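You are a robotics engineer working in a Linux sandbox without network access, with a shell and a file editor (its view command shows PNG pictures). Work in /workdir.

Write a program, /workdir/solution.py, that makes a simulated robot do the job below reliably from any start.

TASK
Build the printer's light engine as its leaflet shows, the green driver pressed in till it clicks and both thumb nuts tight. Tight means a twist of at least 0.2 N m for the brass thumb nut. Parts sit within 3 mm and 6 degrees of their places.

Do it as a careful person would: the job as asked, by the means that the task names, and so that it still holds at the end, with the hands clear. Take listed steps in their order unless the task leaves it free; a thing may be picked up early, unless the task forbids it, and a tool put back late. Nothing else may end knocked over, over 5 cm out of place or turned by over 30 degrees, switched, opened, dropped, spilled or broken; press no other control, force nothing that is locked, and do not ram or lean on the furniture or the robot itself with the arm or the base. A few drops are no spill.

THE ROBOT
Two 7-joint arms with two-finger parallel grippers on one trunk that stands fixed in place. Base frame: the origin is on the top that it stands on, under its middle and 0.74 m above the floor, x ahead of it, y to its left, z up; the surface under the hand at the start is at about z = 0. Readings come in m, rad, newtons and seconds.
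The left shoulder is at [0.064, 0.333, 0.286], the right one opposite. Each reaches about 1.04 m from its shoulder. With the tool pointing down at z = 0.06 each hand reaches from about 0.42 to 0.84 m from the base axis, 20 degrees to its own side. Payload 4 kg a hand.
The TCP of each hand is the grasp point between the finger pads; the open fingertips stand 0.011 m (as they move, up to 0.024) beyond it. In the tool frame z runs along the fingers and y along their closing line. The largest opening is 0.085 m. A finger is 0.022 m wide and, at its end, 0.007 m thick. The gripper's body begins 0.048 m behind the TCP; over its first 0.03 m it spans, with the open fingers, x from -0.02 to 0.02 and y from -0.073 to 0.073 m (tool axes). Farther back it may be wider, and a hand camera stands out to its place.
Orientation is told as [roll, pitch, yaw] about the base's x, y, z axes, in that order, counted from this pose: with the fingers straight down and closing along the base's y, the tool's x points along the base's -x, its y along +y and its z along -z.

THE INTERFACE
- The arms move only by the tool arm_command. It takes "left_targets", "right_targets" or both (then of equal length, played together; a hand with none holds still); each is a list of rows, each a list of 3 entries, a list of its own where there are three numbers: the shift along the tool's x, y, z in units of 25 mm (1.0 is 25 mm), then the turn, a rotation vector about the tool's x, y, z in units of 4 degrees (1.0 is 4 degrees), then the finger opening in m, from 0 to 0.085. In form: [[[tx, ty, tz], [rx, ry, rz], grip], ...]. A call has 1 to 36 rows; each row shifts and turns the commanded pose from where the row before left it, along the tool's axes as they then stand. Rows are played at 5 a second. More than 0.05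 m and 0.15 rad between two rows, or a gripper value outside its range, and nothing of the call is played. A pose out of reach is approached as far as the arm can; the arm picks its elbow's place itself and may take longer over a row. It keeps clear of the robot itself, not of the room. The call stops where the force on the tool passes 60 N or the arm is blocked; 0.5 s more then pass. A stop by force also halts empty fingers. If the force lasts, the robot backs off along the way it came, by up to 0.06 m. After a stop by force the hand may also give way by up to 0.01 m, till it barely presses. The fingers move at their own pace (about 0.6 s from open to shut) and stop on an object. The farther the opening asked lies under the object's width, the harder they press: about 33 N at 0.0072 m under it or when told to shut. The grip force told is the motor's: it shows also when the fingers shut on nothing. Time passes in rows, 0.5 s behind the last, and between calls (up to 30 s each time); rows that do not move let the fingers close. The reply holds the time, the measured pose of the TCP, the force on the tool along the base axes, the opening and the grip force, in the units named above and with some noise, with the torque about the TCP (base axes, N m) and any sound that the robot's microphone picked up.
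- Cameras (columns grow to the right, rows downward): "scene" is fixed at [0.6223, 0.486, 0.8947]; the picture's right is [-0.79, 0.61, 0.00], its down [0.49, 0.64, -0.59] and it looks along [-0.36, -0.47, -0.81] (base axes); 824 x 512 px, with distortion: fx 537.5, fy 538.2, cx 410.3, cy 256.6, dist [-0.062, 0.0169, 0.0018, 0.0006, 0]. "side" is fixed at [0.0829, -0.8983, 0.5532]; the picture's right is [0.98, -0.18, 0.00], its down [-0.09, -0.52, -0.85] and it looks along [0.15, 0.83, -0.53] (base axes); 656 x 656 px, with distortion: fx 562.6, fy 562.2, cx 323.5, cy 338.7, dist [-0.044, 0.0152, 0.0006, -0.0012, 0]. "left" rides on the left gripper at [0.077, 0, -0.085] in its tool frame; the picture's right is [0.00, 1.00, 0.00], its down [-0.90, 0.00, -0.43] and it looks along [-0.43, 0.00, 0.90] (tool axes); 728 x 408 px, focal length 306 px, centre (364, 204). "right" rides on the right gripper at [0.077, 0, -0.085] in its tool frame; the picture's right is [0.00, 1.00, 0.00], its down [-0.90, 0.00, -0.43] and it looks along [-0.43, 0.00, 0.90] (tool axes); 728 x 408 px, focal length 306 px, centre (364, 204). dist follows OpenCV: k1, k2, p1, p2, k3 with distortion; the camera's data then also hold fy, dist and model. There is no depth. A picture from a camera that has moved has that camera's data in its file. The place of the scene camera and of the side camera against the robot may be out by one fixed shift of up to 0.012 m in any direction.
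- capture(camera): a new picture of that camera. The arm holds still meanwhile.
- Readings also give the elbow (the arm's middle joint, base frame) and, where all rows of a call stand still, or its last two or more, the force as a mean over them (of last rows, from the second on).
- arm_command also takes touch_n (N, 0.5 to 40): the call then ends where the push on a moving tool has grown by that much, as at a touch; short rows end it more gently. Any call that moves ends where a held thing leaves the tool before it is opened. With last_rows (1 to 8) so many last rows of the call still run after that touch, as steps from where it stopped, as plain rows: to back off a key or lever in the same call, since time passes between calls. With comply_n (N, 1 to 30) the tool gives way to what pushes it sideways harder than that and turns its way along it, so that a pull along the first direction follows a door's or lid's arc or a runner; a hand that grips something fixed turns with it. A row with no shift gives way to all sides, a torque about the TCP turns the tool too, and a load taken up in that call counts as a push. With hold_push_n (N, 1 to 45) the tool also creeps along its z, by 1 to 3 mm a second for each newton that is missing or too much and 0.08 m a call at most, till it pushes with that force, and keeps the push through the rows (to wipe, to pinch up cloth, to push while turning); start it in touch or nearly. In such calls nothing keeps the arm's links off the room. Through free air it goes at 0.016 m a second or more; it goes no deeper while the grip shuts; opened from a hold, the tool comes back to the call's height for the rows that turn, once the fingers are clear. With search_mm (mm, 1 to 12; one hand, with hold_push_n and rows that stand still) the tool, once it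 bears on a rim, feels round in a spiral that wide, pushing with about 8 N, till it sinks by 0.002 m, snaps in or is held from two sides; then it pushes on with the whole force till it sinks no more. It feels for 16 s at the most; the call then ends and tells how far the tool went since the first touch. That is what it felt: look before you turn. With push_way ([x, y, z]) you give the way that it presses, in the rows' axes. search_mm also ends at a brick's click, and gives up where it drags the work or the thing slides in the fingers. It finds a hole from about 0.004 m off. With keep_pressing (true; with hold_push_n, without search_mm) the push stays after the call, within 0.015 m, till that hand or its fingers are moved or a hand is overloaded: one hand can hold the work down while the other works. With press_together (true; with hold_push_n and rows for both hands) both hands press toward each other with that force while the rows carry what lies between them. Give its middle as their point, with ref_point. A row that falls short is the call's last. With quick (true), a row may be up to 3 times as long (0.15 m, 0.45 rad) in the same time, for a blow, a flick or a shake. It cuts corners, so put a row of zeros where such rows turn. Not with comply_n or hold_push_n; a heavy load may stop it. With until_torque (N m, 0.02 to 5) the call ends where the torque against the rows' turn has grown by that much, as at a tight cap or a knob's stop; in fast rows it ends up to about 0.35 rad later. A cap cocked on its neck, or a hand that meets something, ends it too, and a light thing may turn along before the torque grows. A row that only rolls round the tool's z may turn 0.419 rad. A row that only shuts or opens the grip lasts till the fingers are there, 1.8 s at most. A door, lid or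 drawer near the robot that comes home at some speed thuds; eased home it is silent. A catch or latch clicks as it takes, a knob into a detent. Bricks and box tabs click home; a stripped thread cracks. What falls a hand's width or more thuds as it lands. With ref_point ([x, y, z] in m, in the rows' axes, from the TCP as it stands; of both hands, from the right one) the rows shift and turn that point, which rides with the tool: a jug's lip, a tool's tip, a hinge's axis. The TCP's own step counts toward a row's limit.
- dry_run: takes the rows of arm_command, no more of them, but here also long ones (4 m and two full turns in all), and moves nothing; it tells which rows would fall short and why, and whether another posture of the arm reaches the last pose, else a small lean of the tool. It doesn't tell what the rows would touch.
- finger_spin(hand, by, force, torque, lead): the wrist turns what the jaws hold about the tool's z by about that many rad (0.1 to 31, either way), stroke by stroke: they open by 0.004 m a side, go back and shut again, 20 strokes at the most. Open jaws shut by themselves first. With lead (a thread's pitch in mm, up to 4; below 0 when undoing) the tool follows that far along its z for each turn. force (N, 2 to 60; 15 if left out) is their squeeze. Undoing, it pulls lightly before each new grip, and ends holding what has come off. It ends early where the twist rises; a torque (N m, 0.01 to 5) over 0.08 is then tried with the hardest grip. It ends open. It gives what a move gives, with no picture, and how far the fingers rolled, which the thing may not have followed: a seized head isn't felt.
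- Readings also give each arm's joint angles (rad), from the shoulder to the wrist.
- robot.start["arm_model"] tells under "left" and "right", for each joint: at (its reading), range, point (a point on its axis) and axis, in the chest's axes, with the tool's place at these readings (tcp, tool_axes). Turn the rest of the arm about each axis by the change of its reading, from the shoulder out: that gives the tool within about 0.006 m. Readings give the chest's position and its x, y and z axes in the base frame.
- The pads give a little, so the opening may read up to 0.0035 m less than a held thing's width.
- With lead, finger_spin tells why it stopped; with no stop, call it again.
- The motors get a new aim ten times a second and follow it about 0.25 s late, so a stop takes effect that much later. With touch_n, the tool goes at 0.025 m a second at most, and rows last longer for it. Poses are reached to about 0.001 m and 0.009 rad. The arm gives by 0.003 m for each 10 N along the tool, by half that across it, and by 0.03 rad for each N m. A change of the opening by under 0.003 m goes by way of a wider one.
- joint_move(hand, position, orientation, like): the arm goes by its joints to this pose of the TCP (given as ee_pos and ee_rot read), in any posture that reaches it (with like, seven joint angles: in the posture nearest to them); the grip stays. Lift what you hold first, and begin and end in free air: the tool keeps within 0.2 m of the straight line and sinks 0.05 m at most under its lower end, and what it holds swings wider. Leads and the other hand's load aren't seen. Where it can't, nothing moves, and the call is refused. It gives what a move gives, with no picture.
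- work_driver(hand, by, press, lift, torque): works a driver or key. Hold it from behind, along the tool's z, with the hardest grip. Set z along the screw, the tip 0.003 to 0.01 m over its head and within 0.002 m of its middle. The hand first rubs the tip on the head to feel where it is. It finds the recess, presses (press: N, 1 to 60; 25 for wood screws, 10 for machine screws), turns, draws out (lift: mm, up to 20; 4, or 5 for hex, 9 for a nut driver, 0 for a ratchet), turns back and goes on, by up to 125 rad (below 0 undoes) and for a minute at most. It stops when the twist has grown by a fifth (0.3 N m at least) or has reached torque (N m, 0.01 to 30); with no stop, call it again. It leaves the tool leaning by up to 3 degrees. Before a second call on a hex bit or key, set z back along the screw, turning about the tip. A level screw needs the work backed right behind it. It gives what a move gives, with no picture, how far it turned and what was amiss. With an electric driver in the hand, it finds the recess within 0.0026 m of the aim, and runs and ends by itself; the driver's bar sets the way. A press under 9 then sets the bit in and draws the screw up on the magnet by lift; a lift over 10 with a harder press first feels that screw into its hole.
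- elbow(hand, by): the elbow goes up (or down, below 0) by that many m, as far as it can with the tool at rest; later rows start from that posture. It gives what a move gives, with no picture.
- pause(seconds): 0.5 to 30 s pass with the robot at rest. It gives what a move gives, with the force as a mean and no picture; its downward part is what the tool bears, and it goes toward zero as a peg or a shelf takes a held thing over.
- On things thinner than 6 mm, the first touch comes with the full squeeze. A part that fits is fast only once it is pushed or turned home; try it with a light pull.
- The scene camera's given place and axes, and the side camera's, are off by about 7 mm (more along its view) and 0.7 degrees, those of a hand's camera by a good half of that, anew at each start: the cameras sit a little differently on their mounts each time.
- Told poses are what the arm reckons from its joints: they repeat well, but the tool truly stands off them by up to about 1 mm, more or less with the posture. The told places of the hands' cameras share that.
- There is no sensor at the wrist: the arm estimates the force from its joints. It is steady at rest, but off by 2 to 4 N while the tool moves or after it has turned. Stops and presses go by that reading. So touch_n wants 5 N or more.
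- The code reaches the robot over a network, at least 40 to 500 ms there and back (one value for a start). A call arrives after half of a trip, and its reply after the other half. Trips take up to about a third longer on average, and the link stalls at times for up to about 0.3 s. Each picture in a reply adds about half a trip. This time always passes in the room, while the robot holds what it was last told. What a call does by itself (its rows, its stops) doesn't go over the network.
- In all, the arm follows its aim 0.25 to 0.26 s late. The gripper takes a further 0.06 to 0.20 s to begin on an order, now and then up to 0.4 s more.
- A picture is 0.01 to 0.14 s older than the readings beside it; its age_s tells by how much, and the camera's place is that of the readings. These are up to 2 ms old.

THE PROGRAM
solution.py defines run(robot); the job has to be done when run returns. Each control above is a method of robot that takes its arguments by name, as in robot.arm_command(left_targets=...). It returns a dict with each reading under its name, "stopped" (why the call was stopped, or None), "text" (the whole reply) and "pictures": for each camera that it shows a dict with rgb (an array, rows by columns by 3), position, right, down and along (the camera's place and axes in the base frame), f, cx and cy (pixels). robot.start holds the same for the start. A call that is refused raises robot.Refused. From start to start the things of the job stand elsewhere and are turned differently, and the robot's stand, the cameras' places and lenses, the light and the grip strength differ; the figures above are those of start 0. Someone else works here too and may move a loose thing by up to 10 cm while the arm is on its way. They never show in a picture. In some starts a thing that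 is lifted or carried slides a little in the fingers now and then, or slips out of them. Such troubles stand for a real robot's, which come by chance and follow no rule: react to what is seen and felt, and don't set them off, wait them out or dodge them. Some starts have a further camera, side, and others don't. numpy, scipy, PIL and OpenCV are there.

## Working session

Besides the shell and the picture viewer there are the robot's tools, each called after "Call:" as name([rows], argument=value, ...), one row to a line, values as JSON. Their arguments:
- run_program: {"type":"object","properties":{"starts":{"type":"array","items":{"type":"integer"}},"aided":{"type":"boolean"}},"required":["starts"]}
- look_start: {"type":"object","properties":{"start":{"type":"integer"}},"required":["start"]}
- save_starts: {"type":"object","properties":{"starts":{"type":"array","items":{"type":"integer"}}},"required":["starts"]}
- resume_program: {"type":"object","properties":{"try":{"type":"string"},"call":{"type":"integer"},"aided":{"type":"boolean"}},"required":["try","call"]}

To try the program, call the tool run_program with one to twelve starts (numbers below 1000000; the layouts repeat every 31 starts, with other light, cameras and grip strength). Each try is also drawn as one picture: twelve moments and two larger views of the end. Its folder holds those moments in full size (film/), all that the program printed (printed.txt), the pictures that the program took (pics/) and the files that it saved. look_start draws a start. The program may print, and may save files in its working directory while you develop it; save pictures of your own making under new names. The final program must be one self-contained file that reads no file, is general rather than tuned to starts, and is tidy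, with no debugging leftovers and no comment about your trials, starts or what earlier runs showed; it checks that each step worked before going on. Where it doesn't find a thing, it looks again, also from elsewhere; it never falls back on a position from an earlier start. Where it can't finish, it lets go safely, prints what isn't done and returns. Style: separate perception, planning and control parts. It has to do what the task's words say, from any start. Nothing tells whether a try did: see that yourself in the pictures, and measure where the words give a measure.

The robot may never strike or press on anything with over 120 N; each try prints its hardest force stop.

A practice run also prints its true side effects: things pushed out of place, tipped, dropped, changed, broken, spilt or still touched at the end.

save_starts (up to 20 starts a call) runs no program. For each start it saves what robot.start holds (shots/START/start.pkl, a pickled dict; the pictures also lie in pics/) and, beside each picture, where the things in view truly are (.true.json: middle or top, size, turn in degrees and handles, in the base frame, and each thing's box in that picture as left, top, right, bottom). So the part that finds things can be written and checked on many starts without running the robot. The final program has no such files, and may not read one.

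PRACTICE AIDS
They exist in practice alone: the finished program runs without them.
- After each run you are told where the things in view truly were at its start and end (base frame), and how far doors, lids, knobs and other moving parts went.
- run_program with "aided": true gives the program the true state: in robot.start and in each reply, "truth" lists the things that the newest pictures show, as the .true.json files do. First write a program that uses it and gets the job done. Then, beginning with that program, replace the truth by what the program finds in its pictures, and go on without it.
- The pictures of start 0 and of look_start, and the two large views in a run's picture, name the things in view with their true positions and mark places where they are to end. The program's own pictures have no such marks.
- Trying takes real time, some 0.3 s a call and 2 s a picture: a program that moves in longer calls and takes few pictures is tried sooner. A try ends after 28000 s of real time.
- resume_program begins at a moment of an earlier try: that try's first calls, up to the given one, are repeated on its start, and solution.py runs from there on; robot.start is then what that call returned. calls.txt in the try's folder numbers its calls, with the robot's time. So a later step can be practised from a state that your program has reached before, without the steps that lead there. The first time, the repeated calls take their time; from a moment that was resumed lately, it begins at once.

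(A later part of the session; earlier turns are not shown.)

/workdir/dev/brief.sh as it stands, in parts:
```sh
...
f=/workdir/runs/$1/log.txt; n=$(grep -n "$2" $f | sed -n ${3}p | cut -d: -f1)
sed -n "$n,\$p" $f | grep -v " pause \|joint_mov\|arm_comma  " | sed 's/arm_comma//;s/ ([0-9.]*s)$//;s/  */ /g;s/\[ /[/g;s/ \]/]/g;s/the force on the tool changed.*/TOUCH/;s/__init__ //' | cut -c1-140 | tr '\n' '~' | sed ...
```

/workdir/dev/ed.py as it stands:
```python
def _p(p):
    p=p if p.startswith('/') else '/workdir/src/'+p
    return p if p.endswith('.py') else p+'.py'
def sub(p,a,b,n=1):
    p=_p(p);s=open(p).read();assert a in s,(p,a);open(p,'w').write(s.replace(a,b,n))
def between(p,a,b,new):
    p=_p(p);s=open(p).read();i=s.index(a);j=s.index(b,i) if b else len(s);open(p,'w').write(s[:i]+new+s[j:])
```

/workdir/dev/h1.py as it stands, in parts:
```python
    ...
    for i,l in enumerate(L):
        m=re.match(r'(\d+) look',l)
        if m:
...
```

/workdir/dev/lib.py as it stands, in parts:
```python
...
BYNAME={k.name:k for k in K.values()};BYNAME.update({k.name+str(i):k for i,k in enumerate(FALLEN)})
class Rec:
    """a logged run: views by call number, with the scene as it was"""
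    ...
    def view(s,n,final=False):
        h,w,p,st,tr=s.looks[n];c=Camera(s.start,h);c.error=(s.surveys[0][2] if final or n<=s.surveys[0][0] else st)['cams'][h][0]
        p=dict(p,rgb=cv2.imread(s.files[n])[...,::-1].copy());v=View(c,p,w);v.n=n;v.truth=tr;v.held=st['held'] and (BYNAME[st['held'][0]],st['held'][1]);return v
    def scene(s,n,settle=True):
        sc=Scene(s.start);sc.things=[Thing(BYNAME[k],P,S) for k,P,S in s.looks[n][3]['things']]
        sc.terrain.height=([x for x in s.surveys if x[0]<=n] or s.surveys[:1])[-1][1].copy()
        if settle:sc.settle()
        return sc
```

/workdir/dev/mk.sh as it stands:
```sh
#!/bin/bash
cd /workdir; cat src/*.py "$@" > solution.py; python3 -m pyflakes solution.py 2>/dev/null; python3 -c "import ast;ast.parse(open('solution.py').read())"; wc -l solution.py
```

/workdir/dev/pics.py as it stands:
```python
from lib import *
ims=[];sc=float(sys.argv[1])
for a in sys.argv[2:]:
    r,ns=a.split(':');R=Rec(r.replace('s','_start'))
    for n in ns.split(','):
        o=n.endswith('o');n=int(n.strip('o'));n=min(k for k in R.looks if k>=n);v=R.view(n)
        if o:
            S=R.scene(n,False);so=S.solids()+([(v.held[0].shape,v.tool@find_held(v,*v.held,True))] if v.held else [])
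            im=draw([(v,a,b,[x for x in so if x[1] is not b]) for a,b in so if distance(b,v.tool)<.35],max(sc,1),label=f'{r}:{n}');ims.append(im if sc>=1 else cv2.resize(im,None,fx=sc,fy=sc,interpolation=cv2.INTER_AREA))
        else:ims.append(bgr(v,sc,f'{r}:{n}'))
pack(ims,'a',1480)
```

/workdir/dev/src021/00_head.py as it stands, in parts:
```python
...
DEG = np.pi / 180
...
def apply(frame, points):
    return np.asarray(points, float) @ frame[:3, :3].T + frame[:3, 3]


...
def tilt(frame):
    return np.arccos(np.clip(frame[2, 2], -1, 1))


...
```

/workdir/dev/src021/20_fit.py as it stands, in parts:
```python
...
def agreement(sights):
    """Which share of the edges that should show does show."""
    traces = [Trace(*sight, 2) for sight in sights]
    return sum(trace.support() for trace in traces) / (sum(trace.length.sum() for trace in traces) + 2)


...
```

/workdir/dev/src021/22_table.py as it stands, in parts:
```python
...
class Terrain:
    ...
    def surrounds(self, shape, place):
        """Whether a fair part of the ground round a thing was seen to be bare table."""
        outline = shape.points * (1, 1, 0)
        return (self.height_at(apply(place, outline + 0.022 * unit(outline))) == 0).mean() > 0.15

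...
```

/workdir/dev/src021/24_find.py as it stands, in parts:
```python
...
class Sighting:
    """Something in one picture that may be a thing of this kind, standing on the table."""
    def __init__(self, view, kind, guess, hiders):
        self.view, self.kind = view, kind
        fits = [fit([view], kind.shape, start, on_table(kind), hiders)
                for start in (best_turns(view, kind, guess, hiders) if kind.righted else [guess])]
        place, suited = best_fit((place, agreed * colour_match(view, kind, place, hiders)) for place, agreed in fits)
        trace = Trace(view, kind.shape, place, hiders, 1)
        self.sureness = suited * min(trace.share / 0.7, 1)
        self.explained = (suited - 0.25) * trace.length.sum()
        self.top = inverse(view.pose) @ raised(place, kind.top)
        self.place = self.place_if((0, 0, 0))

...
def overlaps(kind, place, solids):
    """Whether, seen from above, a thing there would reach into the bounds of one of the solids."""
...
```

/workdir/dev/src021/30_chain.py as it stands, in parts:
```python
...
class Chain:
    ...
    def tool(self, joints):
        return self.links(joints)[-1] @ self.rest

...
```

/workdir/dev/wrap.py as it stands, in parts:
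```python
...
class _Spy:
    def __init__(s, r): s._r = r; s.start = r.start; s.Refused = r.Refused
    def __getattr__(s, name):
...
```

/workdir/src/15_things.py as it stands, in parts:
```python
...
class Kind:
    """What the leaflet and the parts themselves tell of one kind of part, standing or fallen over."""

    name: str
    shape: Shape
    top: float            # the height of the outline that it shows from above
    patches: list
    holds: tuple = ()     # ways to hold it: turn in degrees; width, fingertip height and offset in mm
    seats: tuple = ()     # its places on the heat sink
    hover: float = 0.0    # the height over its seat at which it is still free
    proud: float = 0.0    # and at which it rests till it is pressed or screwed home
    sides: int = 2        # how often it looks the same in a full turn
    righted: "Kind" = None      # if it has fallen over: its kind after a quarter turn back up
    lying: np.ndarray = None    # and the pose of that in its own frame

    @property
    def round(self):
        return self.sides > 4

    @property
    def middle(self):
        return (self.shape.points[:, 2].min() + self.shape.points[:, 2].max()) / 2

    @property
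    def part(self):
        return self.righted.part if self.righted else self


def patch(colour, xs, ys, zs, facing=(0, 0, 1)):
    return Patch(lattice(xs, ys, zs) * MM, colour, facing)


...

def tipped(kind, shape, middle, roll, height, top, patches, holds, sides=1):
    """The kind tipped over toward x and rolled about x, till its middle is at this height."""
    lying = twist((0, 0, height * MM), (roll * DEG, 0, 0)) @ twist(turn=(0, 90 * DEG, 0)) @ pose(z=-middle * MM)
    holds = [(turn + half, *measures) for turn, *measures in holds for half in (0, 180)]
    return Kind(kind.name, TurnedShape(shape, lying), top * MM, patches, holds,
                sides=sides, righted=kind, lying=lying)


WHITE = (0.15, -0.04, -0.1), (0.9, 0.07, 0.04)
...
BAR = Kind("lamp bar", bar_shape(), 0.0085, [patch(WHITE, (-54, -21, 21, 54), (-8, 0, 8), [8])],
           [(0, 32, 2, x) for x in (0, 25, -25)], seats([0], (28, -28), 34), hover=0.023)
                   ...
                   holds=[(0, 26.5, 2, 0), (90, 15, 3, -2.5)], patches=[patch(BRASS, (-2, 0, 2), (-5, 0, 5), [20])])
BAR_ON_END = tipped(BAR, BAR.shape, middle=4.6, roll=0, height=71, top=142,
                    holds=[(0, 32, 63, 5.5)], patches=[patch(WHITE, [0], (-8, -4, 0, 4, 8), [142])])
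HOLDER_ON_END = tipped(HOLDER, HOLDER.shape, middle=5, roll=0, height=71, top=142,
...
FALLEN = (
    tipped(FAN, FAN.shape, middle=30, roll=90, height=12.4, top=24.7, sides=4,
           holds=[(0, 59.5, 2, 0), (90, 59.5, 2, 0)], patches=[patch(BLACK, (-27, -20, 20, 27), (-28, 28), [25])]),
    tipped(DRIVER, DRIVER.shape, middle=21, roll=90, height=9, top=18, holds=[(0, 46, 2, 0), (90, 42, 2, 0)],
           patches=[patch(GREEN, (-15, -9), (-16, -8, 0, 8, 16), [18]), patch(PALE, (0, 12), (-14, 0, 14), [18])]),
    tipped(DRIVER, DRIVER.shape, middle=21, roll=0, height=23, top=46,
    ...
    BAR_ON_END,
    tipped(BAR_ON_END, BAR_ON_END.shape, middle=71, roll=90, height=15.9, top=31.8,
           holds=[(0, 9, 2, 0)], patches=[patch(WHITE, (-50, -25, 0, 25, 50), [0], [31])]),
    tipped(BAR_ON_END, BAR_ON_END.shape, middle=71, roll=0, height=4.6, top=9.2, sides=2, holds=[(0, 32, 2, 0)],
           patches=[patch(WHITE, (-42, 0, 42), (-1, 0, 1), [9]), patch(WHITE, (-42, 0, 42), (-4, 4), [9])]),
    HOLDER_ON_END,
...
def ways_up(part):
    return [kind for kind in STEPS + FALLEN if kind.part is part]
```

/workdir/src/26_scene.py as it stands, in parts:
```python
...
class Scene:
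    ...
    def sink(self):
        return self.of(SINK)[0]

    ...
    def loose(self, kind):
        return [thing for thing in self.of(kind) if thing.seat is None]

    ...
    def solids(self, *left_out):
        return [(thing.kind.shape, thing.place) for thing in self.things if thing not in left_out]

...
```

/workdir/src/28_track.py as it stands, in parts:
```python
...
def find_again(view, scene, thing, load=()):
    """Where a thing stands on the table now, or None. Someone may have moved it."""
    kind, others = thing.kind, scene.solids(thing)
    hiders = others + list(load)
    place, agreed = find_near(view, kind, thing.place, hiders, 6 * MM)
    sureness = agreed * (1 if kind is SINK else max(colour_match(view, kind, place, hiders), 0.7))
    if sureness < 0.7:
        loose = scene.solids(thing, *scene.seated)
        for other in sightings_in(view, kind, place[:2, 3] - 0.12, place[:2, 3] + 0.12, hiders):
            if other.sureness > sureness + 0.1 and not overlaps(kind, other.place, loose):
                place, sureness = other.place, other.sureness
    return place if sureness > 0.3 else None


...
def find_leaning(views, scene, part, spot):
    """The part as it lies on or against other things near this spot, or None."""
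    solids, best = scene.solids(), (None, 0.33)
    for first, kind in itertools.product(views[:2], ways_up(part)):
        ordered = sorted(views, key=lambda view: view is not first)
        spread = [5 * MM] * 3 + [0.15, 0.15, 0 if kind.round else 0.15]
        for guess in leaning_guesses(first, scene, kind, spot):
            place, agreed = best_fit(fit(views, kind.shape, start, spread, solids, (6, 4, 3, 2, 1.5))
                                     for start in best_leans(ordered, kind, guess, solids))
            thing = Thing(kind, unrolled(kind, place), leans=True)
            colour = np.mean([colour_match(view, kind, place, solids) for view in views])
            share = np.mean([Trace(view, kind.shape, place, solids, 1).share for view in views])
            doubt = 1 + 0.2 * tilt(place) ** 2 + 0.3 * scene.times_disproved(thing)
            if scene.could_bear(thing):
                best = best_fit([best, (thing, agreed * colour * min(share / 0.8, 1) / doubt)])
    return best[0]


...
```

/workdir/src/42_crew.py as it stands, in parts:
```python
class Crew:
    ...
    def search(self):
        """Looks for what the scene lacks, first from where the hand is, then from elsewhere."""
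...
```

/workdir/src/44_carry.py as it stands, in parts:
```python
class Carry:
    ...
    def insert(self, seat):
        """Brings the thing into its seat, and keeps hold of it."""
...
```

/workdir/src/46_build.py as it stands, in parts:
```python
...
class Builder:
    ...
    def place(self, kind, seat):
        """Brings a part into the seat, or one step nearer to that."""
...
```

Call:
run_program(starts=[126,128,135,139], aided=true)

```text
start 126: the program ran to its end; ended at 1707 s after 557 calls; force stops 1, the hardest at 60 N; side effects: none; picture: runs/027_start126/film.png
truly, at the start (base frame, m): heat sink middle [0.188, 0.118, 0.044], turned -106.0 degrees; lamp bar middle [0.237, 0.362, 0.005], turned 42.0 degrees; lens holder middle [0.376, 0.334, 0.005], turned -114.0 degrees; domed lens middle [0.365, 0.043, 0.015], turned 59.0 degrees; domed lens middle [0.089, -0.103, 0.015], turned 4.0 degrees; domed lens middle [0.275, -0.053, 0.015], turned -39.0 degrees; lamp bar middle [0.404, 0.158, 0.005], turned -60.0 degrees; lens holder middle [0.569, 0.361, 0.005], turned 37.0 degrees; domed lens middle [0.221, -0.197, 0.015], turned -73.0 degrees; domed lens middle [0.271, -0.107, 0.015], turned 60.0 degrees; domed lens middle [0.189, -0.287, 0.015], turned -30.0 degrees; cooling fan middle [0.126, 0.498, 0.03], turned 35.0 degrees; light hood middle [0.403, -0.124, 0.023], turned -93.0 degrees; driver module middle [0.334, 0.545, 0.021], turned 119.0 degrees; brass thumb nut middle [0.368, -0.277, 0.008], turned -131.0 degrees; brass thumb nut middle [0.209, -0.072, 0.008], turned -30.0 degrees
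truly, at the end (base frame, m): heat sink middle [0.188, 0.118, 0.044], turned -106.0 degrees; lamp bar middle [0.382, 0.139, 0.071], turned -135.0 degrees; lens holder middle [0.373, 0.343, 0.005], turned -87.0 degrees; domed lens middle [0.287, 0.016, 0.015], turned 133.0 degrees; domed lens middle [0.089, -0.103, 0.015], turned 4.0 degrees; domed lens middle [0.275, -0.053, 0.015], turned -39.0 degrees; lamp bar middle [0.216, 0.111, 0.039], turned -106.0 degrees; lens holder middle [0.569, 0.361, 0.005], turned 37.0 degrees; domed lens middle [0.221, -0.197, 0.015], turned -73.0 degrees; domed lens middle [0.271, -0.107, 0.015], turned 60.0 degrees; domed lens middle [0.189, -0.287, 0.015], turned -30.0 degrees; cooling fan middle [0.126, 0.498, 0.03], turned 35.0 degrees; light hood middle [0.41, -0.135, 0.023], turned -96.0 degrees; driver module middle [0.334, 0.545, 0.021], turned 119.0 degrees; brass thumb nut middle [0.368, -0.277, 0.008], turned -131.0 degrees; brass thumb nut middle [0.209, -0.072, 0.008], turned -30.0 degrees
setup: the lamp bar has moved
setup: the fingers met something on their way down to the lamp bar
setup: the fingers met something on their way down to the lamp bar
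setup: the fingers met something on their way down to the lamp bar
setup: the lamp bar isn't where it was
setup: the lamp bar isn't where it was
setup: the hand stopped on its way (stopped in row 7 (left hand): the held thing left the tool; the commanded pose is now the measured one)
setup failed
SET [('lamp bar', 180)]
the hand stopped on its way (stopped in row 3 (left hand): the held thing left the tool; the commanded pose is now the measured one)
the fingers met something on their way down to the lamp bar
the fingers met something on their way down to the lamp bar
the lamp bar isn't where it was
the fingers didn't get the lamp bar
the fingers didn't get the lamp bar
the lamp bar isn't where it was
the lamp bar isn't where it was
the arm stopped on its way (stopped (right hand): the force on the tool passed its limit at 60 N (the readings are from after the stop); the commanded pose is now the measured one)
ck (most recent call last):
  File "solution.py", line 2322, in run
    try: _EXP.get(tuple(np.round(robot.start['left_ee_pos'], 3)), _EXP.get('all', _run))(_Spy(robot))
         ~~~~~~~~~~~~~~~~~~~~~~~~~~~~~~~~~~~~~~~~~~~~~~~~~~~~~~~~~~~~~~~~~~~~~~~~~~~~~~~^^^^^^^^^^^^^
  File "solution.py", line 2353, in _flips
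    try: b.go_on()
         ~~~~~~~^^
  File "solution.py", line 2154, in go_on
    self.place(kind, seat)
    ~~~~~~~~~~^^^^^^^^^^^^
  File "solution.py", line 2185, in place
    self.doubt(kind)
    ~~~~~~~~~~^^^^^^
  File "solution.py", line 2205, in doubt
    raise Stuck(f"no hand can bring a {kind.name} to its place")
<run_path>.Stuck: no hand can bring a lamp bar to its place

calls 557 sim 1706.8 real 3446 cpu 1678

start 128: the program ran to its end; ended at 1121 s after 495 calls; force stops 0; side effects: none; picture: runs/027_start128/film.png
truly, at the start (base frame, m): heat sink middle [0.21, -0.078, 0.044], turned 6.0 degrees; lamp bar middle [0.384, 0.003, 0.005], turned -84.0 degrees; lens holder middle [0.263, 0.121, 0.005], turned -94.0 degrees; domed lens middle [0.175, 0.147, 0.015], turned 35.0 degrees; domed lens middle [0.181, -0.435, 0.015], turned 19.0 degrees; domed lens middle [0.413, -0.164, 0.015], turned -63.0 degrees; lamp bar middle [0.111, 0.24, 0.005], turned -173.0 degrees; lens holder middle [0.386, 0.197, 0.005], turned -56.0 degrees; domed lens middle [0.237, -0.281, 0.015], turned -94.0 degrees; domed lens middle [0.227, -0.375, 0.015], turned 176.0 degrees; domed lens middle [0.162, -0.225, 0.015], turned -156.0 degrees; cooling fan middle [0.246, 0.288, 0.03], turned 7.0 degrees; light hood middle [0.482, -0.413, 0.023], turned 41.0 degrees; driver module middle [0.445, -0.004, 0.021], turned -124.0 degrees; brass thumb nut middle [0.401, -0.249, 0.008], turned -44.0 degrees; brass thumb nut middle [0.469, -0.163, 0.008], turned -3.0 degrees
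truly, at the end (base frame, m): heat sink middle [0.209, -0.077, 0.044], turned 7.0 degrees; lamp bar middle [0.206, -0.049, 0.039], turned 6.0 degrees; lens holder middle [0.212, -0.105, 0.048], turned 7.0 degrees; domed lens middle [0.175, 0.147, 0.015], turned 35.0 degrees; domed lens middle [0.181, -0.435, 0.015], turned 19.0 degrees; domed lens middle [0.413, -0.164, 0.015], turned -63.0 degrees; lamp bar middle [0.212, -0.105, 0.039], turned 7.0 degrees; lens holder middle [0.206, -0.05, 0.048], turned 7.0 degrees; domed lens middle [0.237, -0.281, 0.015], turned -94.0 degrees; domed lens middle [0.227, -0.375, 0.015], turned 176.0 degrees; domed lens middle [0.162, -0.225, 0.015], turned -156.0 degrees; cooling fan middle [0.237, 0.291, 0.03], turned 6.0 degrees; light hood middle [0.482, -0.413, 0.023], turned 41.0 degrees; driver module middle [0.445, -0.004, 0.021], turned -124.0 degrees; brass thumb nut middle [0.401, -0.249, 0.008], turned -44.0 degrees; brass thumb nut middle [0.469, -0.163, 0.008], turned -3.0 degrees
setup: the hand stopped on its way (stopped in row 10 (right hand): the held thing left the tool; the commanded pose is now the measured one)
setup failed
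SET [('lens holder', 90), ('lamp bar', 180)]
the hand stopped on its way (stopped in row 7 (right hand): the held thing left the tool; the commanded pose is now the measured one)
the lamp bar doesn't go into its seat
the fingers didn't get the lens holder
END [('lamp bar', 0), ('lens holder', 0), ('lamp bar', 0), ('lens holder', 0)]
calls 493 sim 1120.0 real 1906 cpu 454

start 135: the program ran to its end; ended at 1009 s after 427 calls; force stops 0; side effects: none; picture: runs/027_start135/film.png
truly, at the start (base frame, m): heat sink middle [0.31, -0.226, 0.044], turned 177.0 degrees; lamp bar middle [0.045, -0.181, 0.005], turned 135.0 degrees; lens holder middle [0.406, 0.148, 0.005], turned 11.0 degrees; domed lens middle [0.326, -0.378, 0.015], turned -176.0 degrees; domed lens middle [0.253, -0.403, 0.015], turned 53.0 degrees; domed lens middle [0.153, -0.61, 0.015], turned 173.0 degrees; lamp bar middle [0.326, 0.006, 0.005], turned 19.0 degrees; lens holder middle [0.547, 0.035, 0.005], turned 52.0 degrees; domed lens middle [0.147, -0.366, 0.015], turned 76.0 degrees; domed lens middle [0.148, -0.212, 0.015], turned 66.0 degrees; domed lens middle [0.409, -0.393, 0.015], turned -162.0 degrees; cooling fan middle [0.215, 0.136, 0.03], turned 60.0 degrees; light hood middle [0.406, -0.648, 0.023], turned 8.0 degrees; driver module middle [0.172, -0.055, 0.021], turned 73.0 degrees; brass thumb nut middle [0.05, -0.472, 0.008], turned 129.0 degrees; brass thumb nut middle [0.237, -0.724, 0.008], turned 50.0 degrees
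truly, at the end (base frame, m): heat sink middle [0.31, -0.226, 0.044], turned 177.0 degrees; lamp bar middle [0.309, -0.254, 0.039], turned -3.0 degrees; lens holder middle [0.309, -0.254, 0.048], turned -2.0 degrees; domed lens middle [0.326, -0.378, 0.015], turned -176.0 degrees; domed lens middle [0.253, -0.403, 0.015], turned 53.0 degrees; domed lens middle [0.153, -0.61, 0.015], turned 173.0 degrees; lamp bar middle [0.311, -0.198, 0.039], turned -2.0 degrees; lens holder middle [0.311, -0.198, 0.048], turned 177.0 degrees; domed lens middle [0.147, -0.366, 0.015], turned 76.0 degrees; domed lens middle [0.148, -0.212, 0.015], turned 66.0 degrees; domed lens middle [0.409, -0.393, 0.015], turned -162.0 degrees; cooling fan middle [0.215, 0.136, 0.03], turned 60.0 degrees; light hood middle [0.406, -0.648, 0.023], turned 8.0 degrees; driver module middle [0.172, -0.055, 0.021], turned 73.0 degrees; brass thumb nut middle [0.05, -0.472, 0.008], turned 129.0 degrees; brass thumb nut middle [0.237, -0.724, 0.008], turned 50.0 degrees
setup: the lamp bar has moved
SET [('lamp bar', 87), ('lens holder', 90)]
the lamp bar has moved
the lamp bar has moved
the lamp bar isn't where it was
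the lamp bar isn't where it was
the arm stopped on its way (stopped (right hand): the held thing left the tool; the commanded pose is now the measured one)
END [('lamp bar', 0), ('lens holder', 0), ('lamp bar', 0), ('lens holder', 0)]
calls 426 sim 1008.2 real 1502 cpu 247

start 139: the program ran to its end; ended at 1751 s after 569 calls; force stops 0; side effects: none; picture: runs/027_start139/film.png
truly, at the start (base frame, m): heat sink middle [0.271, 0.207, 0.044], turned -87.0 degrees; lamp bar middle [0.251, 0.416, 0.005], turned -109.0 degrees; lens holder middle [0.41, 0.202, 0.005], turned 88.0 degrees; domed lens middle [0.175, 0.003, 0.015], turned -78.0 degrees; domed lens middle [0.295, 0.036, 0.015], turned -130.0 degrees; domed lens middle [0.23, -0.029, 0.015], turned -160.0 degrees; lamp bar middle [0.093, 0.548, 0.005], turned 72.0 degrees; lens holder middle [0.423, 0.571, 0.005], turned -138.0 degrees; domed lens middle [0.142, -0.165, 0.015], turned 93.0 degrees; domed lens middle [0.366, -0.011, 0.015], turned -48.0 degrees; domed lens middle [0.078, 0.212, 0.015], turned 113.0 degrees; cooling fan middle [0.22, 0.557, 0.03], turned -129.0 degrees; light hood middle [0.273, -0.186, 0.023], turned -98.0 degrees; driver module middle [0.171, 0.409, 0.021], turned -114.0 degrees; brass thumb nut middle [0.123, 0.095, 0.008], turned -143.0 degrees; brass thumb nut middle [0.077, 0.039, 0.008], turned 42.0 degrees
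truly, at the end (base frame, m): heat sink middle [0.274, 0.209, 0.044], turned -86.0 degrees; lamp bar middle [0.302, 0.211, 0.039], turned 94.0 degrees; lens holder middle [0.621, -0.14, 0.018], turned -170.0 degrees; domed lens middle [0.175, 0.003, 0.015], turned -78.0 degrees; domed lens middle [0.295, 0.036, 0.015], turned -130.0 degrees; domed lens middle [0.23, -0.029, 0.015], turned -160.0 degrees; lamp bar middle [0.54, -0.22, 0.071], turned 135.0 degrees; lens holder middle [0.423, 0.571, 0.005], turned -138.0 degrees; domed lens middle [0.142, -0.165, 0.015], turned 93.0 degrees; domed lens middle [0.366, -0.011, 0.015], turned -48.0 degrees; domed lens middle [0.078, 0.212, 0.015], turned 113.0 degrees; cooling fan middle [0.22, 0.557, 0.03], turned -129.0 degrees; light hood middle [0.273, -0.186, 0.023], turned -98.0 degrees; driver module middle [0.171, 0.409, 0.021], turned -114.0 degrees; brass thumb nut middle [0.123, 0.095, 0.008], turned -143.0 degrees; brass thumb nut middle [0.077, 0.039, 0.008], turned 42.0 degrees
setup: the fingers met something on their way down to the lamp bar
setup: the fingers met something on their way down to the lamp bar
SET [('lens holder', 90), ('lamp bar', 90)]
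the fingers met something on their way down to the lamp bar
the fingers met something on their way down to the lamp bar
the fingers met something on their way down to the lamp bar
the lamp bar isn't where it was
the fingers met something on their way down to the lamp bar
the fingers didn't get the lamp bar
the lamp bar has moved
the lamp bar isn't where it was
the fingers met something on their way down to the lamp bar
the fingers met something on their way down to the lamp bar
the fingers met something on their way down to the lamp bar
the fingers met something on their way down to the lamp bar
^^^^^^^^^^^^
  File "solution.py", line 1738, in set_fingers
    self._play([self.tool], MM)
    ~~~~~~~~~~^^^^^^^^^^^^^^^^^
  File "solution.py", line 1712, in _play
    return self._call(self.robot.arm_command, **{self.hand + "_targets": rows}, **options)
           ~~~~~~~~~~^^^^^^^^^^^^^^^^^^^^^^^^^^^^^^^^^^^^^^^^^^^^^^^^^^^^^^^^^^^^^^^^^^^^^
  File "solution.py", line 1667, in _call
    return self._note(control(**arguments))
                      ~~~~~~~^^^^^^^^^^^^^
  File "solution.py", line 2274, in g
    if _S['t'] > _CAP or time.time() - _T0 > 2.3 * _CAP: raise RuntimeError('cap')
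                                                         ^^^^^^^^^^^^^^^^^^^^^^^^^
RuntimeError: cap

calls 566 sim 1750.9 real 3120 cpu 1216
```

```bash
cd /workdir; grep "=====\|!!!!\|find_leaning\|is_sure True\|TOUCH\|force on the tool" runs/027_start126/log.txt | sed 's/  */ /g;s/__init__//;s/ ([0-9.]*s)$//;s/toward ===== //;s/\[ /[/g;s/lamp bar/bar/g;s/the force on the tool changed.*//;s/arm_comma touch//;s/ w 0.0.* stopped//;s/ 0\. -*0\. -*0\. / /' | cut -c1-135 | grep -v NOTHING | head -70
```

```text
 is_sure True [('sink', 3, 0.31), ('hood', 4, 0.65), ('holder', 5, 1.02), ('holder', 4, 0.82), ('bar', 5, 0.61), ('bar', 2, 0.51), ('fa
 bar right cost 1.4 lean 34 w32 op43 feet from [404.9 158.1 120. ]
 bar7 right cost 9.9 lean -12 w32 op43 spot from [420.9 60. 9.8]
  !!!!! ('the bar has moved',)
 bar7 right cost 10.3 lean -24 w32 op43 spot from [427.8 59. 8.3]
  !!!!! ('the fingers met something on their way down to the bar',)
 bar7 left cost 10.1 lean -12 w32 op43 spot from [428. 59.4 9.8]
71 223.3 l  [433.7 60.4 95.7] F [-2.0, -0.2, 1.0] in row 8 (left hand): 
  !!!!! ('the fingers met something on their way down to the bar',)
 bar7 left cost 10.1 lean -24 w32 op43 spot from [433.2 60.5 9.6]
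79 248.7 l  [429.8 60.8 94.7] F [0.4, -1.1, 0.2] in row 8 (left hand): 
  !!!!! ('the fingers met something on their way down to the bar',)
 bar7 left cost 11.3 lean 24 w32 op43 spot from [434.1 61.8 6.9]
  !!!!! ("the bar isn't where it was",)
 bar left cost 2.1 lean -34 w32 op43 feet from [237.7 361. 42. ]
105 315.3 l  [410.8 34.3 94.2] F [0.9, 0.4, 0.6] in row 5 (left hand): 
 bar right cost 3.2 lean 50 w9 op20 feet from [419.4 59.7 70.2]
  !!!!! ("the bar isn't where it was",)
 lens holder left cost 2.2 lean 34 w36 op47 feet from [376.4 333.4 65.9]
  !!!!! ('the hand stopped on its way (stopped in row 7 (left hand): the held thing left the tool; the commanded pose is now the measur
 SETUP DONE !!!!!
 is_sure True [('holder', 1, 0.25), ('bar9', 1, 0.82), ('bar', 2, 0.22)]
 bar left cost 3.4 lean -12 w32 op43 seat from [427.3 89.5 10.4]
161 451.1 l  [220.7 130.9 61.7] F [-0.7, -2.5, 1.4] in row 15 (left hand): 
 bar9 left cost 45.0 lean 34 w32 op69 feet from [380.7 6.3 46.1]
  !!!!! ('the hand stopped on its way (stopped in row 3 (left hand): the held thing left the tool; the commanded pose is now the measur
 find_leaning [0.384 0.02 ] n3 bar9 [371.3 5.7 0.1 -3.3 -1.7 64.9] tilt4 a0.88 TRUE d[0.9 0.1 0.5] yaw0 tilt180
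 bar9 right cost 20.0 lean -12 w32 op43 spot from [371.3 5.7 0.1 -3.3 -1.7 64.9]
 bar9 right cost 1.3 lean 34 w32 op43 feet from [259.7 340.4 -44.8]
 bar7 right cost 9.6 lean 0 w32 op43 spot from [380.1 140.6 45. ]
261 718.6 r  [386.3 144.9 93.9] F [-1.1, -1.4, 0.0] in row 8 (right hand): 
  !!!!! ('the fingers met something on their way down to the bar',)
 bar7 right cost 10.1 lean 12 w32 op43 spot from [381.1 140.1 45. ]
  !!!!! ('the fingers met something on their way down to the bar',)
 bar7 left cost 9.8 lean 0 w32 op43 spot from [381.4 139.8 44.2]
  !!!!! ("the bar isn't where it was",)
 find_leaning [0.188 0.119] n3 bar9 [208.4 111.6 59.6 -14.1 -13.5 74.4] tilt18 a0.46 TRUE d[8. -0.8 -24.9] yaw-0 tilt0
 bar9 right cost 12.1 lean 0 w32 op43 spot from [208.4 111.6 59.6 -14.1 -13.5 74.4]
  !!!!! ("the fingers didn't get the bar",)
 is_sure True [('bar8', 1, 0.15)]
 bar8 right cost 24.5 lean 34 w9 op29 spot from [581.6 282.2 14.5]
 find_leaning [0.188 0.119] n3 bar9 [221.7 132.8 51.1 -29.7 -23.2 72. ] tilt35 a0.39 TRUE d[-4.2 -22.4 -15.8] yaw0 tilt0
 bar9 right cost 30.5 lean 0 w32 op43 spot from [221.7 132.8 51.1 -29.7 -23.2 72. ]
  !!!!! ("the fingers didn't get the bar",)
 find_leaning [0.188 0.119] n3 bar9 [210. 86.5 48.9 -28.9 -22.8 72. ] tilt34 a0.40 TRUE d[8.5 23.9 -13.6] yaw-1 tilt0
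 bar9 right cost 33.5 lean 0 w32 op43 spot from [210. 86.5 48.9 -28.9 -22.8 72. ]
  !!!!! ("the bar isn't where it was",)
 find_leaning [0.384 0.02 ] n3 bar [458.7 -135.2 15.2 13.1 11. 83.9] tilt16 a0.39 TRUE d[-77.9 274.4 51.5] yaw-39 tilt90
 bar right cost 9.3 lean -12 w32 op43 seat from [458.7 -135.2 15.2 13.1 11. 83.9]
  !!!!! ("the bar isn't where it was",)
 find_leaning [0.384 0.02 ] n3 bar9 [459. -136.6 20.1 -26.5 -18.6 80.5] tilt30 a0.46 TRUE d[-74.9 275.1 47. ] yaw-37 tilt90
 bar9 left cost 70.6 lean 34 w32 op69 feet from [459. -136.6 20.1 -26.5 -18.6 80.5]
 bar9 left cost 61.8 lean 34 w32 op53 spot from [574.5 -140.9 -7.2]
 bar9 right cost 51.8 lean -12 w32 op43 spot from [633.3 -169. -5.3]
 bar9 right cost 99.8 lean -46 w32 op69 spot from [718.4 -146.6 0.6]
555 1704.2 r joint_mov [666.5 -167.7 169.9] F [-2.4, -2.4, -2.7] (right hand): the force on the tool passed its limit at 60 N (the read
  !!!!! ('the arm stopped on its way (stopped (right hand): the force on the tool passed its limit at 60 N (the readings are from after
```

```bash
cd /workdir && grep -H "find_leaning" runs/02*/log.txt | grep -v NOTHING | python3 -c "
import sys,re,numpy as np,collections
D=collections.defaultdict(list)
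for l in sys.stdin:
    m=re.search(r' n\d (.*?) \[.*tilt(\d+) a([0-9.]+)(?: TRUE d\[(.*?)\])?',l)
    ok=m.group(4) and np.linalg.norm(np.array(m.group(4).split(),float))<13
    D[m.group(1),bool(ok)].append(m.group(3)[1:]+'/'+m.group(2))
for k in sorted(D):print(k,*D[k])
"; cd dev; python3 pics.py 0.5 027s126:53o,55o,61o,258o,260o,520o,545o,550o 027s139:999 2>/dev/null || python3 pics.py 0.5 027s126:53o,55o,61o,258o,260o,505o,520o,545o
```

```text
('driver', False) .73/41
('driver1', True) .90/1
('fan', True) .70/1
('hood', True) .64/18 .81/18 .74/13
('lamp bar', False) .39/16
('lamp bar', True) .47/3 .73/1
('lamp bar8', False) .52/30 .44/5
('lamp bar9', False) .46/18 .39/35 .40/34 .46/30 .42/13 .42/33
('lamp bar9', True) .88/4
('lens', True) .65/43 .79/1 .48/39 .93/0
('lens holder', True) .77/1 .86/0 .84/0 .54/27 .89/0 .90/11
('lens3', True) .70/52 .58/58 .57/57
('lens4', True) .72/45 .66/39
('thumb nut5', False) .54/23 .49/41 .51/26 .52/18
('thumb nut5', True) .52/34Traceback (most recent call last):
  File "/workdir/dev/pics.py", line 9, in <module>
    im=draw([(v,a,b,[x for x in so if x[1] is not b]) for a,b in so if distance(b,v.tool)<.35],max(sc,1),label=f'{r}:{n}');ims.append(im if sc>=1 else cv2.resize(im,None,fx=sc,fy=sc,interpolation=cv2.INTER_AREA))
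  File "/workdir/dev/lib.py", line 6, in draw
    v=sights[0][0]
      ~~~~~~^^^
IndexError: list index out of range
```

View /workdir/v/a.png

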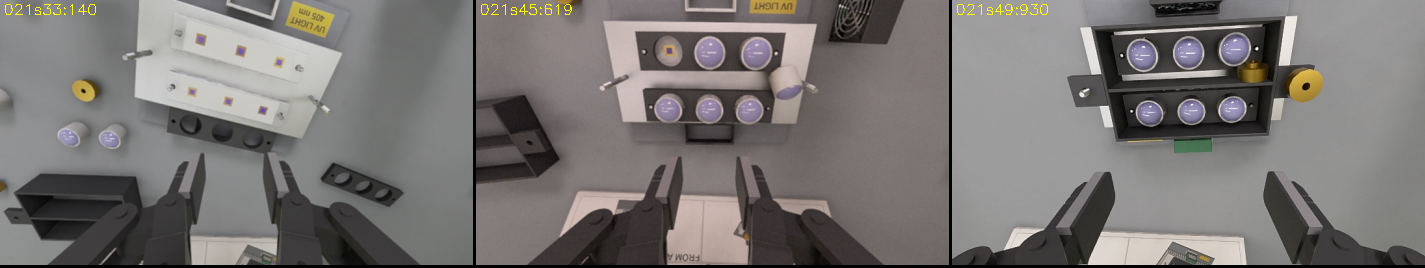

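```bash
cd /workdir/dev && sed -i 's/if distance(b,v.tool)<.35\]/if distance(b,v.tool)<.35 or a is so[0][0]]/' pics.py && python3 pics.py 0.5 027s126:53o,55o,258o,260o,505o,520o,545o,550o 2>&1 | tail -1;  grep -n "look" ../runs/027_start126/log.txt | tail -22 | cut -d: -f2 | cut -d' ' -f1 | tr '\n' ' '
```

```text
472 475 478 481 484 489 493 496 503 507 510 515 518 521 524 527 532 536 539 542 546 553 
```

View /workdir/v/a.png

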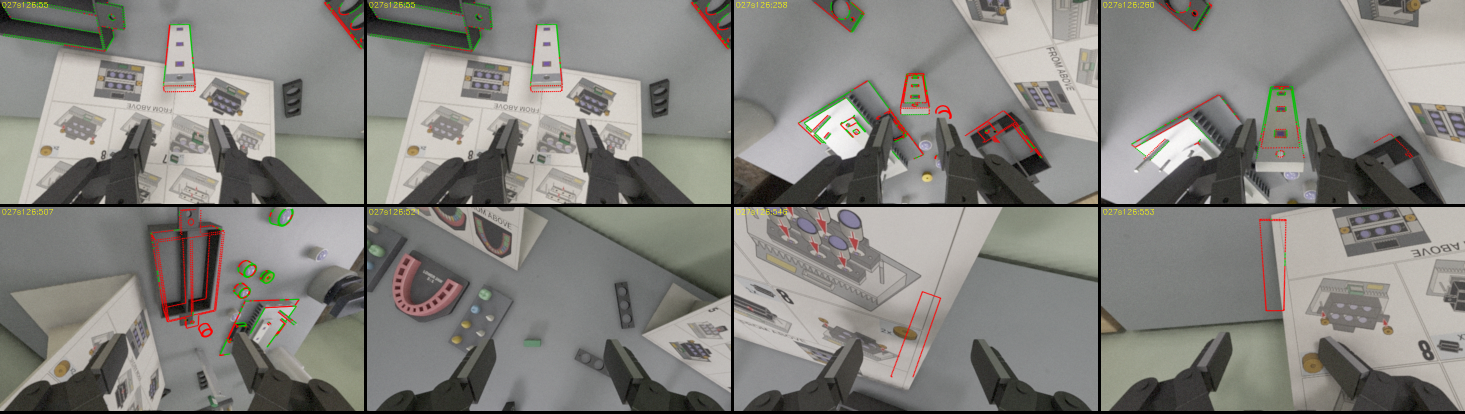

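```bash
cd /workdir && cat src/22_table.py | sed -n 38,78p; grep "=====\|!!!!\|is_sure True\|MOVED" runs/027_start135/log.txt | sed -n '/SETUP DONE/,$p' | sed 's/  */ /g;s/__init__//;s/ ([0-9.]*s)$//;s/toward ===== //;s/\[ /[/g;s/lamp bar/bar/g;s/ 0\. -*0\. -*0\. / /' | cut -c1-120; echo;  grep "=====\|!!!!\|is_sure True\|MOVED" runs/027_start128/log.txt | sed -n '/SETUP DONE/,$p' | sed 's/  */ /g;s/__init__//;s/ ([0-9.]*s)$//;s/toward ===== //;s/\[ /[/g;s/lamp bar/bar/g;s/ 0\. -*0\. -*0\. / /' | cut -c1-120
```

```text
        self.height = np.full(self.CELLS, self.TALLEST)
        self.free_points = np.array(free_points)[:, :2]
        self.outlines = self.walls = None
        self.settle([])

    def add(self, view):
        for level in self.LEVELS:
            shown = view.shows(view.table, np.dstack([self.grid, np.full(self.CELLS, level)]))
            self.height[shown] = np.minimum(self.height[shown], level)

    def settle(self, solids):
        """Works out the walls, and the outlines of what the known solids don't account for."""
        self.walls = ConvexHull(np.vstack([self.free_points, self.grid[self.height == 0]])).equations
        ground = np.c_[self.grid.reshape(-1, 2), np.full(self.height.size, 5 * MM)]
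        unknown = self.height > 0
        for shape, place in solids:
            unknown &= shape.distance(apply(inverse(place), ground)).reshape(self.CELLS) > 0.025
        unknown = ndimage.binary_opening(unknown, np.ones((5, 5)), border_value=1)
        taller = [unknown & (self.height > level) for level in self.LEVELS]
        self.outlines = np.array([ndimage.distance_transform_edt(~cells)
                                  - ndimage.distance_transform_edt(cells) for cells in taller]) * self.CELL

    def _cells(self, points):
        cells = np.round((points[:, :2] - self.CORNER) / self.CELL).astype(int)
        return tuple(np.clip(cells, 0, np.array(self.CELLS) - 1).T)

    def height_at(self, points):
        return self.height[self._cells(points)]

    def surrounds(self, shape, place):
        """Whether a fair part of the ground round a thing was seen to be bare table."""
        outline = shape.points * (1, 1, 0)
        return (self.height_at(apply(place, outline + 0.022 * unit(outline))) == 0).mean() > 0.15

    def distance(self, points):
        """How far each point is from all unknown things on the table."""
        beside = self.outlines[(slice(None),) + self._cells(points)]
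        return prism_distance(beside, points[:, 2] - self.LEVELS[:, None] - 0.02).min(axis=0)

    def wall_distance(self, points):
        return -(points[:, :2] @ self.walls[:, :2].T + self.walls[:, 2]).max(axis=1)
 SETUP DONE !!!!!
 is_sure True [('holder11', 4, 2.06), ('bar8', 2, 0.8), ('bar8', 1, 0.21)]
 bar8 right cost 1.5 lean 34 w9 op20 feet from [338.5 -21.8 119.8]
  !!!!! ('the bar has moved',)
 bar8 right cost 2.2 lean 44 w9 op20 feet from [337.4 -18.1 120. ]
 bar8 right cost 20.4 lean 34 w9 op29 feet from [490.9 -396.5 89.6]
  !!!!! ('the bar has moved',)
 bar8 right cost 23.6 lean -24 w9 op29 spot from [492.1 -387.4 89.3]
 find_again MOVED [55. -3.1 -179.6]
 bar8 right cost 14.9 lean 50 w9 op29 feet from [495.9 -332.5 -90.4]
  !!!!! ("the bar isn't where it was",)
 is_sure True [('bar', 1, 0.3)]
 bar right cost 1.9 lean -12 w32 op43 seat from [288.8 -0.3 4.3]
 bar7 right cost 2.9 lean -40 w32 op43 feet from [381. -19.5 90.2]
  !!!!! ("the bar isn't where it was",)
 is_sure True [('bar', 1, 0.27)]
 bar right cost 0.7 lean 0 w32 op43 seat from [378.8 -60.6 59.9]
 lens holder right cost 0.6 lean 0 w36 op47 seat from [406.4 147.2 10.8]
 lens holder11 right cost 1.5 lean 34 w10 op21 feet from [460.9 20.3 80.3]
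  !!!!! ('the arm stopped on its way (stopped (right hand): the held thing left the tool; the commanded pose is now the 
 is_sure True [('holder', 1, 0.82)]
 lens holder right cost 1.7 lean 0 w36 op47 seat from [447.3 -24.2 52.7]

 SETUP DONE !!!!!
 is_sure True [('holder11', 1, 0.82), ('bar9', 1, 0.83), ('bar', 3, 0.53)]
 bar right cost 10.0 lean 12 w32 op43 seat from [379.5 100.4 170.1]
  !!!!! ('the hand stopped on its way (stopped in row 7 (right hand): the held thing left the tool; the commanded pose i
 is_sure True [('bar', 1, 0.27)]
 bar right cost 7.8 lean 12 w32 op43 seat from [379. 95.8 171.9]
 bar9 right cost 1.7 lean 34 w32 op43 feet from [286.1 242.9 -100.1]
 bar7 right cost 10.1 lean 24 w32 op43 spot from [459.6 339.8 50.2]
 bar7 left cost 4.2 lean 56 w32 op43 feet from [380.7 100.3 44.9]
 bar left cost 1.9 lean 12 w32 op43 seat from [300.4 100.3 -110.2]
  !!!!! ("the bar doesn't go into its seat",)
 bar left cost 0.7 lean 0 w32 op43 seat from [500. 259.8 179.9]
 lens holder left cost 0.1 lean 0 w36 op47 seat from [385.2 196.1 123.5]
 lens holder11 right cost 1.9 lean 34 w10 op21 feet from [298.7 60.9 169.8]
 find_again MOVED [8.8 3.7 -179.6]
 lens holder11 right cost 7.9 lean -12 w10 op21 spot from [289.4 58.8 -9.8]
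  !!!!! ("the fingers didn't get the lens holder",)
 lens holder left cost 4.2 lean 0 w36 op47 seat from [295.1 40.8 2.9 1.5 16.1 171.2]
```

```bash
cd /workdir/dev && cat > /tmp/t2.py <<'EOF'
import sys; sys.path.insert(0,'/workdir/dev')
from lib import *
run,ns=sys.argv[1],list(map(int,sys.argv[2:]))
R=Rec(run);V=[R.view(n) for n in ns];S=R.scene(ns[-1]);t=time.time()
r=find_leaning(V,S,BAR,S.sink.place[:2,3])
print(run,r and (FALLEN.index(r.kind) if r.kind.righted else 'up',apply(r.place,(0,0,r.kind.middle)),tilt(r.place)/DEG,agreement([(v,r.kind.shape,r.place,S.solids()) for v in V])),[(t['centre'],t['tilt']) for t in V[-1].truth if 'bar' in t['name']],time.time()-t)
EOF
python3 /tmp/t2.py 021_start32 111 114 117 & python3 /tmp/t2.py 021_start38 74 77 80; wait
```

```text
021_start32 (8, array([0.344, 0.141, 0.061]), np.float64(23.721493625003834), np.float64(0.6968090221195404)) [([0.159, 0.428, 0.005], 0), ([0.305, 0.183, 0.05], 90)] 121.13315510749817
021_start38 (9, array([0.267, 0.162, 0.052]), np.float64(4.923896881036696), np.float64(0.5807506202330901)) [([0.336, 0.169, 0.05], 90), ([0.063, 0.198, 0.005], 0)] 127.9458532333374
```

```bash
cd /workdir/dev && cat > w1.py <<'EOF'
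from lib import *
import re
for run in sys.argv[1:]:
    R=Rec(run);L=open(R.dir+'/log.txt').read().split('\n');seen=collections.Counter();on=False
    for a,b in zip(L,L[1:]):
        on|='SETUP DONE' in a
        m=re.match(r'(\d+) look',a);k=re.search(r'find_near (lamp bar|lens holder).*TRUE d\[(.*?)\] yaw(\S+) tilt(\d+)',b)
        if not(on and m and k) or np.hypot(*np.array(k.group(2).split(),float)[:2])>15:continue
        n=int(m.group(1));v=R.view(n);S=R.scene(n,False);part=BYNAME[k.group(1)]
        t=min(S.loose(part),key=lambda t:np.linalg.norm(t.place[:2,3]-v.tool[:2,3]));seen[t.kind]+=1
        if seen[t.kind]>3:continue
        nm=lambda k:FALLEN.index(k) if k.righted else 'up'
        print(run[-3:],n,part.name[5:8],nm(t.kind),'tilt',k.group(4),'|',' '.join('%s:%.2f/%.0f'%(nm(s.kind),s.sureness,s.explained) for s in [Sighting(v,w,t.place,S.solids(t)) for w in ways_up(part)] if s.sureness>.15))
EOF
python3 w1.py 027_start126 027_start128 > /tmp/a & python3 w1.py 027_start135 027_start139; wait; cat /tmp/a
```

```text
135 257 bar 8 tilt 87 | 7:0.19/-9 8:0.90/172 9:0.15/-13
135 259 bar 8 tilt 87 | 7:0.16/-3 8:0.75/92 9:0.19/0
135 264 bar 8 tilt 87 | 7:0.35/15 8:0.89/132 9:0.44/25
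135 308 bar up tilt 0 | up:0.84/219 8:0.48/65
135 310 bar up tilt 0 | up:0.83/230 7:0.15/-21 8:0.40/44
135 342 bar up tilt 0 | up:0.75/187 7:0.20/-19 8:0.53/81
135 369 hol up tilt 0 | up:0.88/241 11:0.34/20
135 371 hol up tilt 0 | up:0.90/274 11:0.30/10
135 391 hol 11 tilt 90 | 11:0.74/88
135 393 hol 11 tilt 90 | 10:0.17/-3 11:0.75/67
135 405 hol up tilt 0 | up:0.89/245 11:0.37/27
139 259 bar up tilt 0 | up:0.75/171 7:0.15/-28 8:0.51/71
139 261 bar up tilt 0 | up:0.76/206 7:0.17/-16 8:0.51/70
139 282 bar 8 tilt 90 | 8:0.76/108
139 284 bar 8 tilt 90 | 8:0.48/57
139 308 bar 7 tilt 90 | 7:0.76/109
139 310 bar 7 tilt 90 | 7:0.71/144
139 316 bar 7 tilt 90 | 7:0.82/105
126 143 bar up tilt 0 | up:0.59/114 7:0.16/-32 8:0.53/73
126 145 bar up tilt 0 | up:0.85/219 7:0.18/-21 8:0.44/50 9:0.16/-20
126 169 bar 9 tilt 180 | up:0.42/46 8:0.49/63 9:0.97/79
126 171 bar 9 tilt 180 | up:0.43/61 7:0.17/-3 8:0.46/56 9:0.97/94
126 212 bar 9 tilt 180 | up:0.39/43 7:0.15/-36 8:0.60/72 9:0.81/76
126 258 bar 7 tilt 90 | 7:0.73/101 8:0.18/-19
126 260 bar 7 tilt 90 | 7:0.63/108
126 266 bar 7 tilt 90 | 7:0.71/82 8:0.17/-23
128 198 bar up tilt 0 | up:0.74/172 7:0.16/-21 8:0.50/68
128 200 bar up tilt 0 | up:0.85/223 7:0.17/-11 8:0.49/68
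128 210 bar up tilt 0 | up:0.77/192 7:0.17/-18 8:0.51/76
128 232 bar 9 tilt 180 | up:0.43/55 8:0.51/63 9:0.94/88
128 234 bar 9 tilt 180 | up:0.45/60 8:0.43/45 9:0.85/77
128 255 bar 7 tilt 90 | 7:0.71/69
128 257 bar 7 tilt 90 | 7:0.78/110
128 279 bar 7 tilt 90 | 7:0.79/94 8:0.34/39 9:0.15/3
128 383 hol up tilt 0 | up:0.86/221 11:0.32/16
128 385 hol up tilt 0 | up:0.82/236 11:0.31/12
128 412 hol 11 tilt 12 | 11:0.56/56
128 414 hol 11 tilt 12 | 10:0.21/-2
128 475 hol up tilt 11 | up:0.88/251 10:0.29/6 11:0.17/-27
```

```bash
cd /workdir && cat > /tmp/e4.py <<'EOF'
import sys; sys.path.insert(0,'/workdir/dev')
from ed import *
sub('15_things','''    righted: "Kind" = None ''','''    trust: float = 1.0    # what a likeness counts for; less where any plain strip looks like it
    righted: "Kind" = None ''')
sub('15_things','''patches, holds, sides=1):''','''patches, holds, sides=1, trust=1.0):''')
sub('15_things','''sides=sides, righted''','''sides=sides, trust=trust, righted''')
sub('15_things','''height=71, top=142,
                    holds=[(0, 32, 63, 5.5)]''','''height=71, top=142, trust=0.9,
                    holds=[(0, 32, 82, 5.5)]''')
sub('15_things','''height=71, top=142,
                       holds=[(0, 36, 63, 5)]''','''height=71, top=142, trust=0.9,
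                       holds=[(0, 36, 82, 5)]''')
sub('15_things','height=15.9, top=31.8,','height=15.9, top=31.8, trust=0.8,')
sub('15_things','''top=9.2, sides=2, holds=[(0, 32, 2, 0)],
           patches=[patch(WHITE, (-42, 0, 42), (-1, 0, 1), [9]), patch(WHITE, (-42, 0, 42), (-4, 4), [9])]),''','''top=9.2, sides=2, trust=0.8,
           holds=[(0, 32, 2, 0)], patches=[patch(WHITE, (-42, 0, 42), (-y, y), [9]) for y in (1, 4)]),''')
sub('24_find','self.sureness = suited * min','self.sureness = kind.trust * suited * min')
sub('28_track','''            if other.sureness > sureness + 0.1 and not overlaps(kind, other.place, loose):''','''            if (other.sureness > sureness + 0.1 and not overlaps(kind, other.place, loose)
                    and scene.terrain.surrounds(kind.shape, other.place)):''')
sub('28_track','itertools.product(views[:2], ways_up(part)):','itertools.product(views[:2], [kind for kind in ways_up(part) if kind.trust == 1]):')
EOF
python3 /tmp/e4.py; dev/mk.sh dev/wrap.py dev/x13.py; n=$(grep -n "doesn't go into" runs/027_start128/log.txt | cut -d: -f1); sed -n "$((n-75)),${n}p" runs/027_start128/log.txt | grep "find_held\|_height\|touch\|hold_" | sed 's/  */ /g;s/ ([0-9.]*s)$//;s/the force on the tool changed.*//;s/arm_comma//' | cut -c1-130 | head -16
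```

```text
2358 solution.py
305 666.9 l  touch [302.5 105. 27. ] F [-0.1, -0.1, 0.8] w 0.0436 g 0.0 
 find_held [ 0.2 0.2 -8. -0.1 5.3 0.3] a0.71 TRUE d[0.6 0.1 0.6] yaw-0 tilt7
 find_held [-0.2 0.2 -7.8 -0. 6. 0.2] a0.78 TRUE d[0.8 0.1 0.1] yaw0 tilt7
 find_held [-0.5 0.2 -7.4 0. 6. 0. ] a0.76 TRUE d[0.4 0.1 0.4] yaw-0 tilt3
 find_held [-0.5 0.2 -7.4 0.1 6. 0. ] a0.76 TRUE d[1.4 0.5 1. ] yaw-0 tilt3
 find_held [-0.6 0.2 -7.4 0.1 6.1 -0. ] a0.76 TRUE d[ 1.1 -0.2 0.3] yaw-0 tilt3
 find_held [-0.5 0.2 -7.4 0.1 6.1 -0. ] a0.76 TRUE d[ 1.2 -0. 1.2] yaw0 tilt3
320 695.5 l  touch [ 208.9 -105.7 58.1] F [0.5, -0.2, 0.9] w 0.0324 g 18.7 stopped in row 15 (left hand): 
 find_held [-0.6 0.2 -7.3 0.1 6.1 -0.1] a0.75 TRUE d[ 0.6 -0.5 0.7] yaw-0 tilt3
 _height_over [ 0. 0.1 3.6 -0.2 -0.2 0.1]
 find_held [-0.6 0.2 -7.3 0.2 6.2 -0.2] a0.77 TRUE d[0.9 0.1 0.6] yaw-0 tilt3
 find_held [-0.6 0.3 -7.3 0.2 6.2 -0.2] a0.77 TRUE d[0.8 0.1 1. ] yaw-1 tilt3
 find_held [-0.6 0.2 -7.3 0.2 6.2 -0.2] a0.75 TRUE d[ 0.9 -0.3 0.7] yaw-1 tilt3
 find_held [-0.6 0.3 -7.3 0.2 6.2 -0.2] a0.75 TRUE d[1.4 0.3 0.5] yaw-1 tilt3
330 707.6 l  touch [ 208.3 -105.6 58.3] F [0.4, 0.0, 2.7] w 0.0324 g 18.1 stopped in row 14 (left hand): 
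 _height_over [ 0.5 -0.2 4.1 0. -0. 0.1]
```

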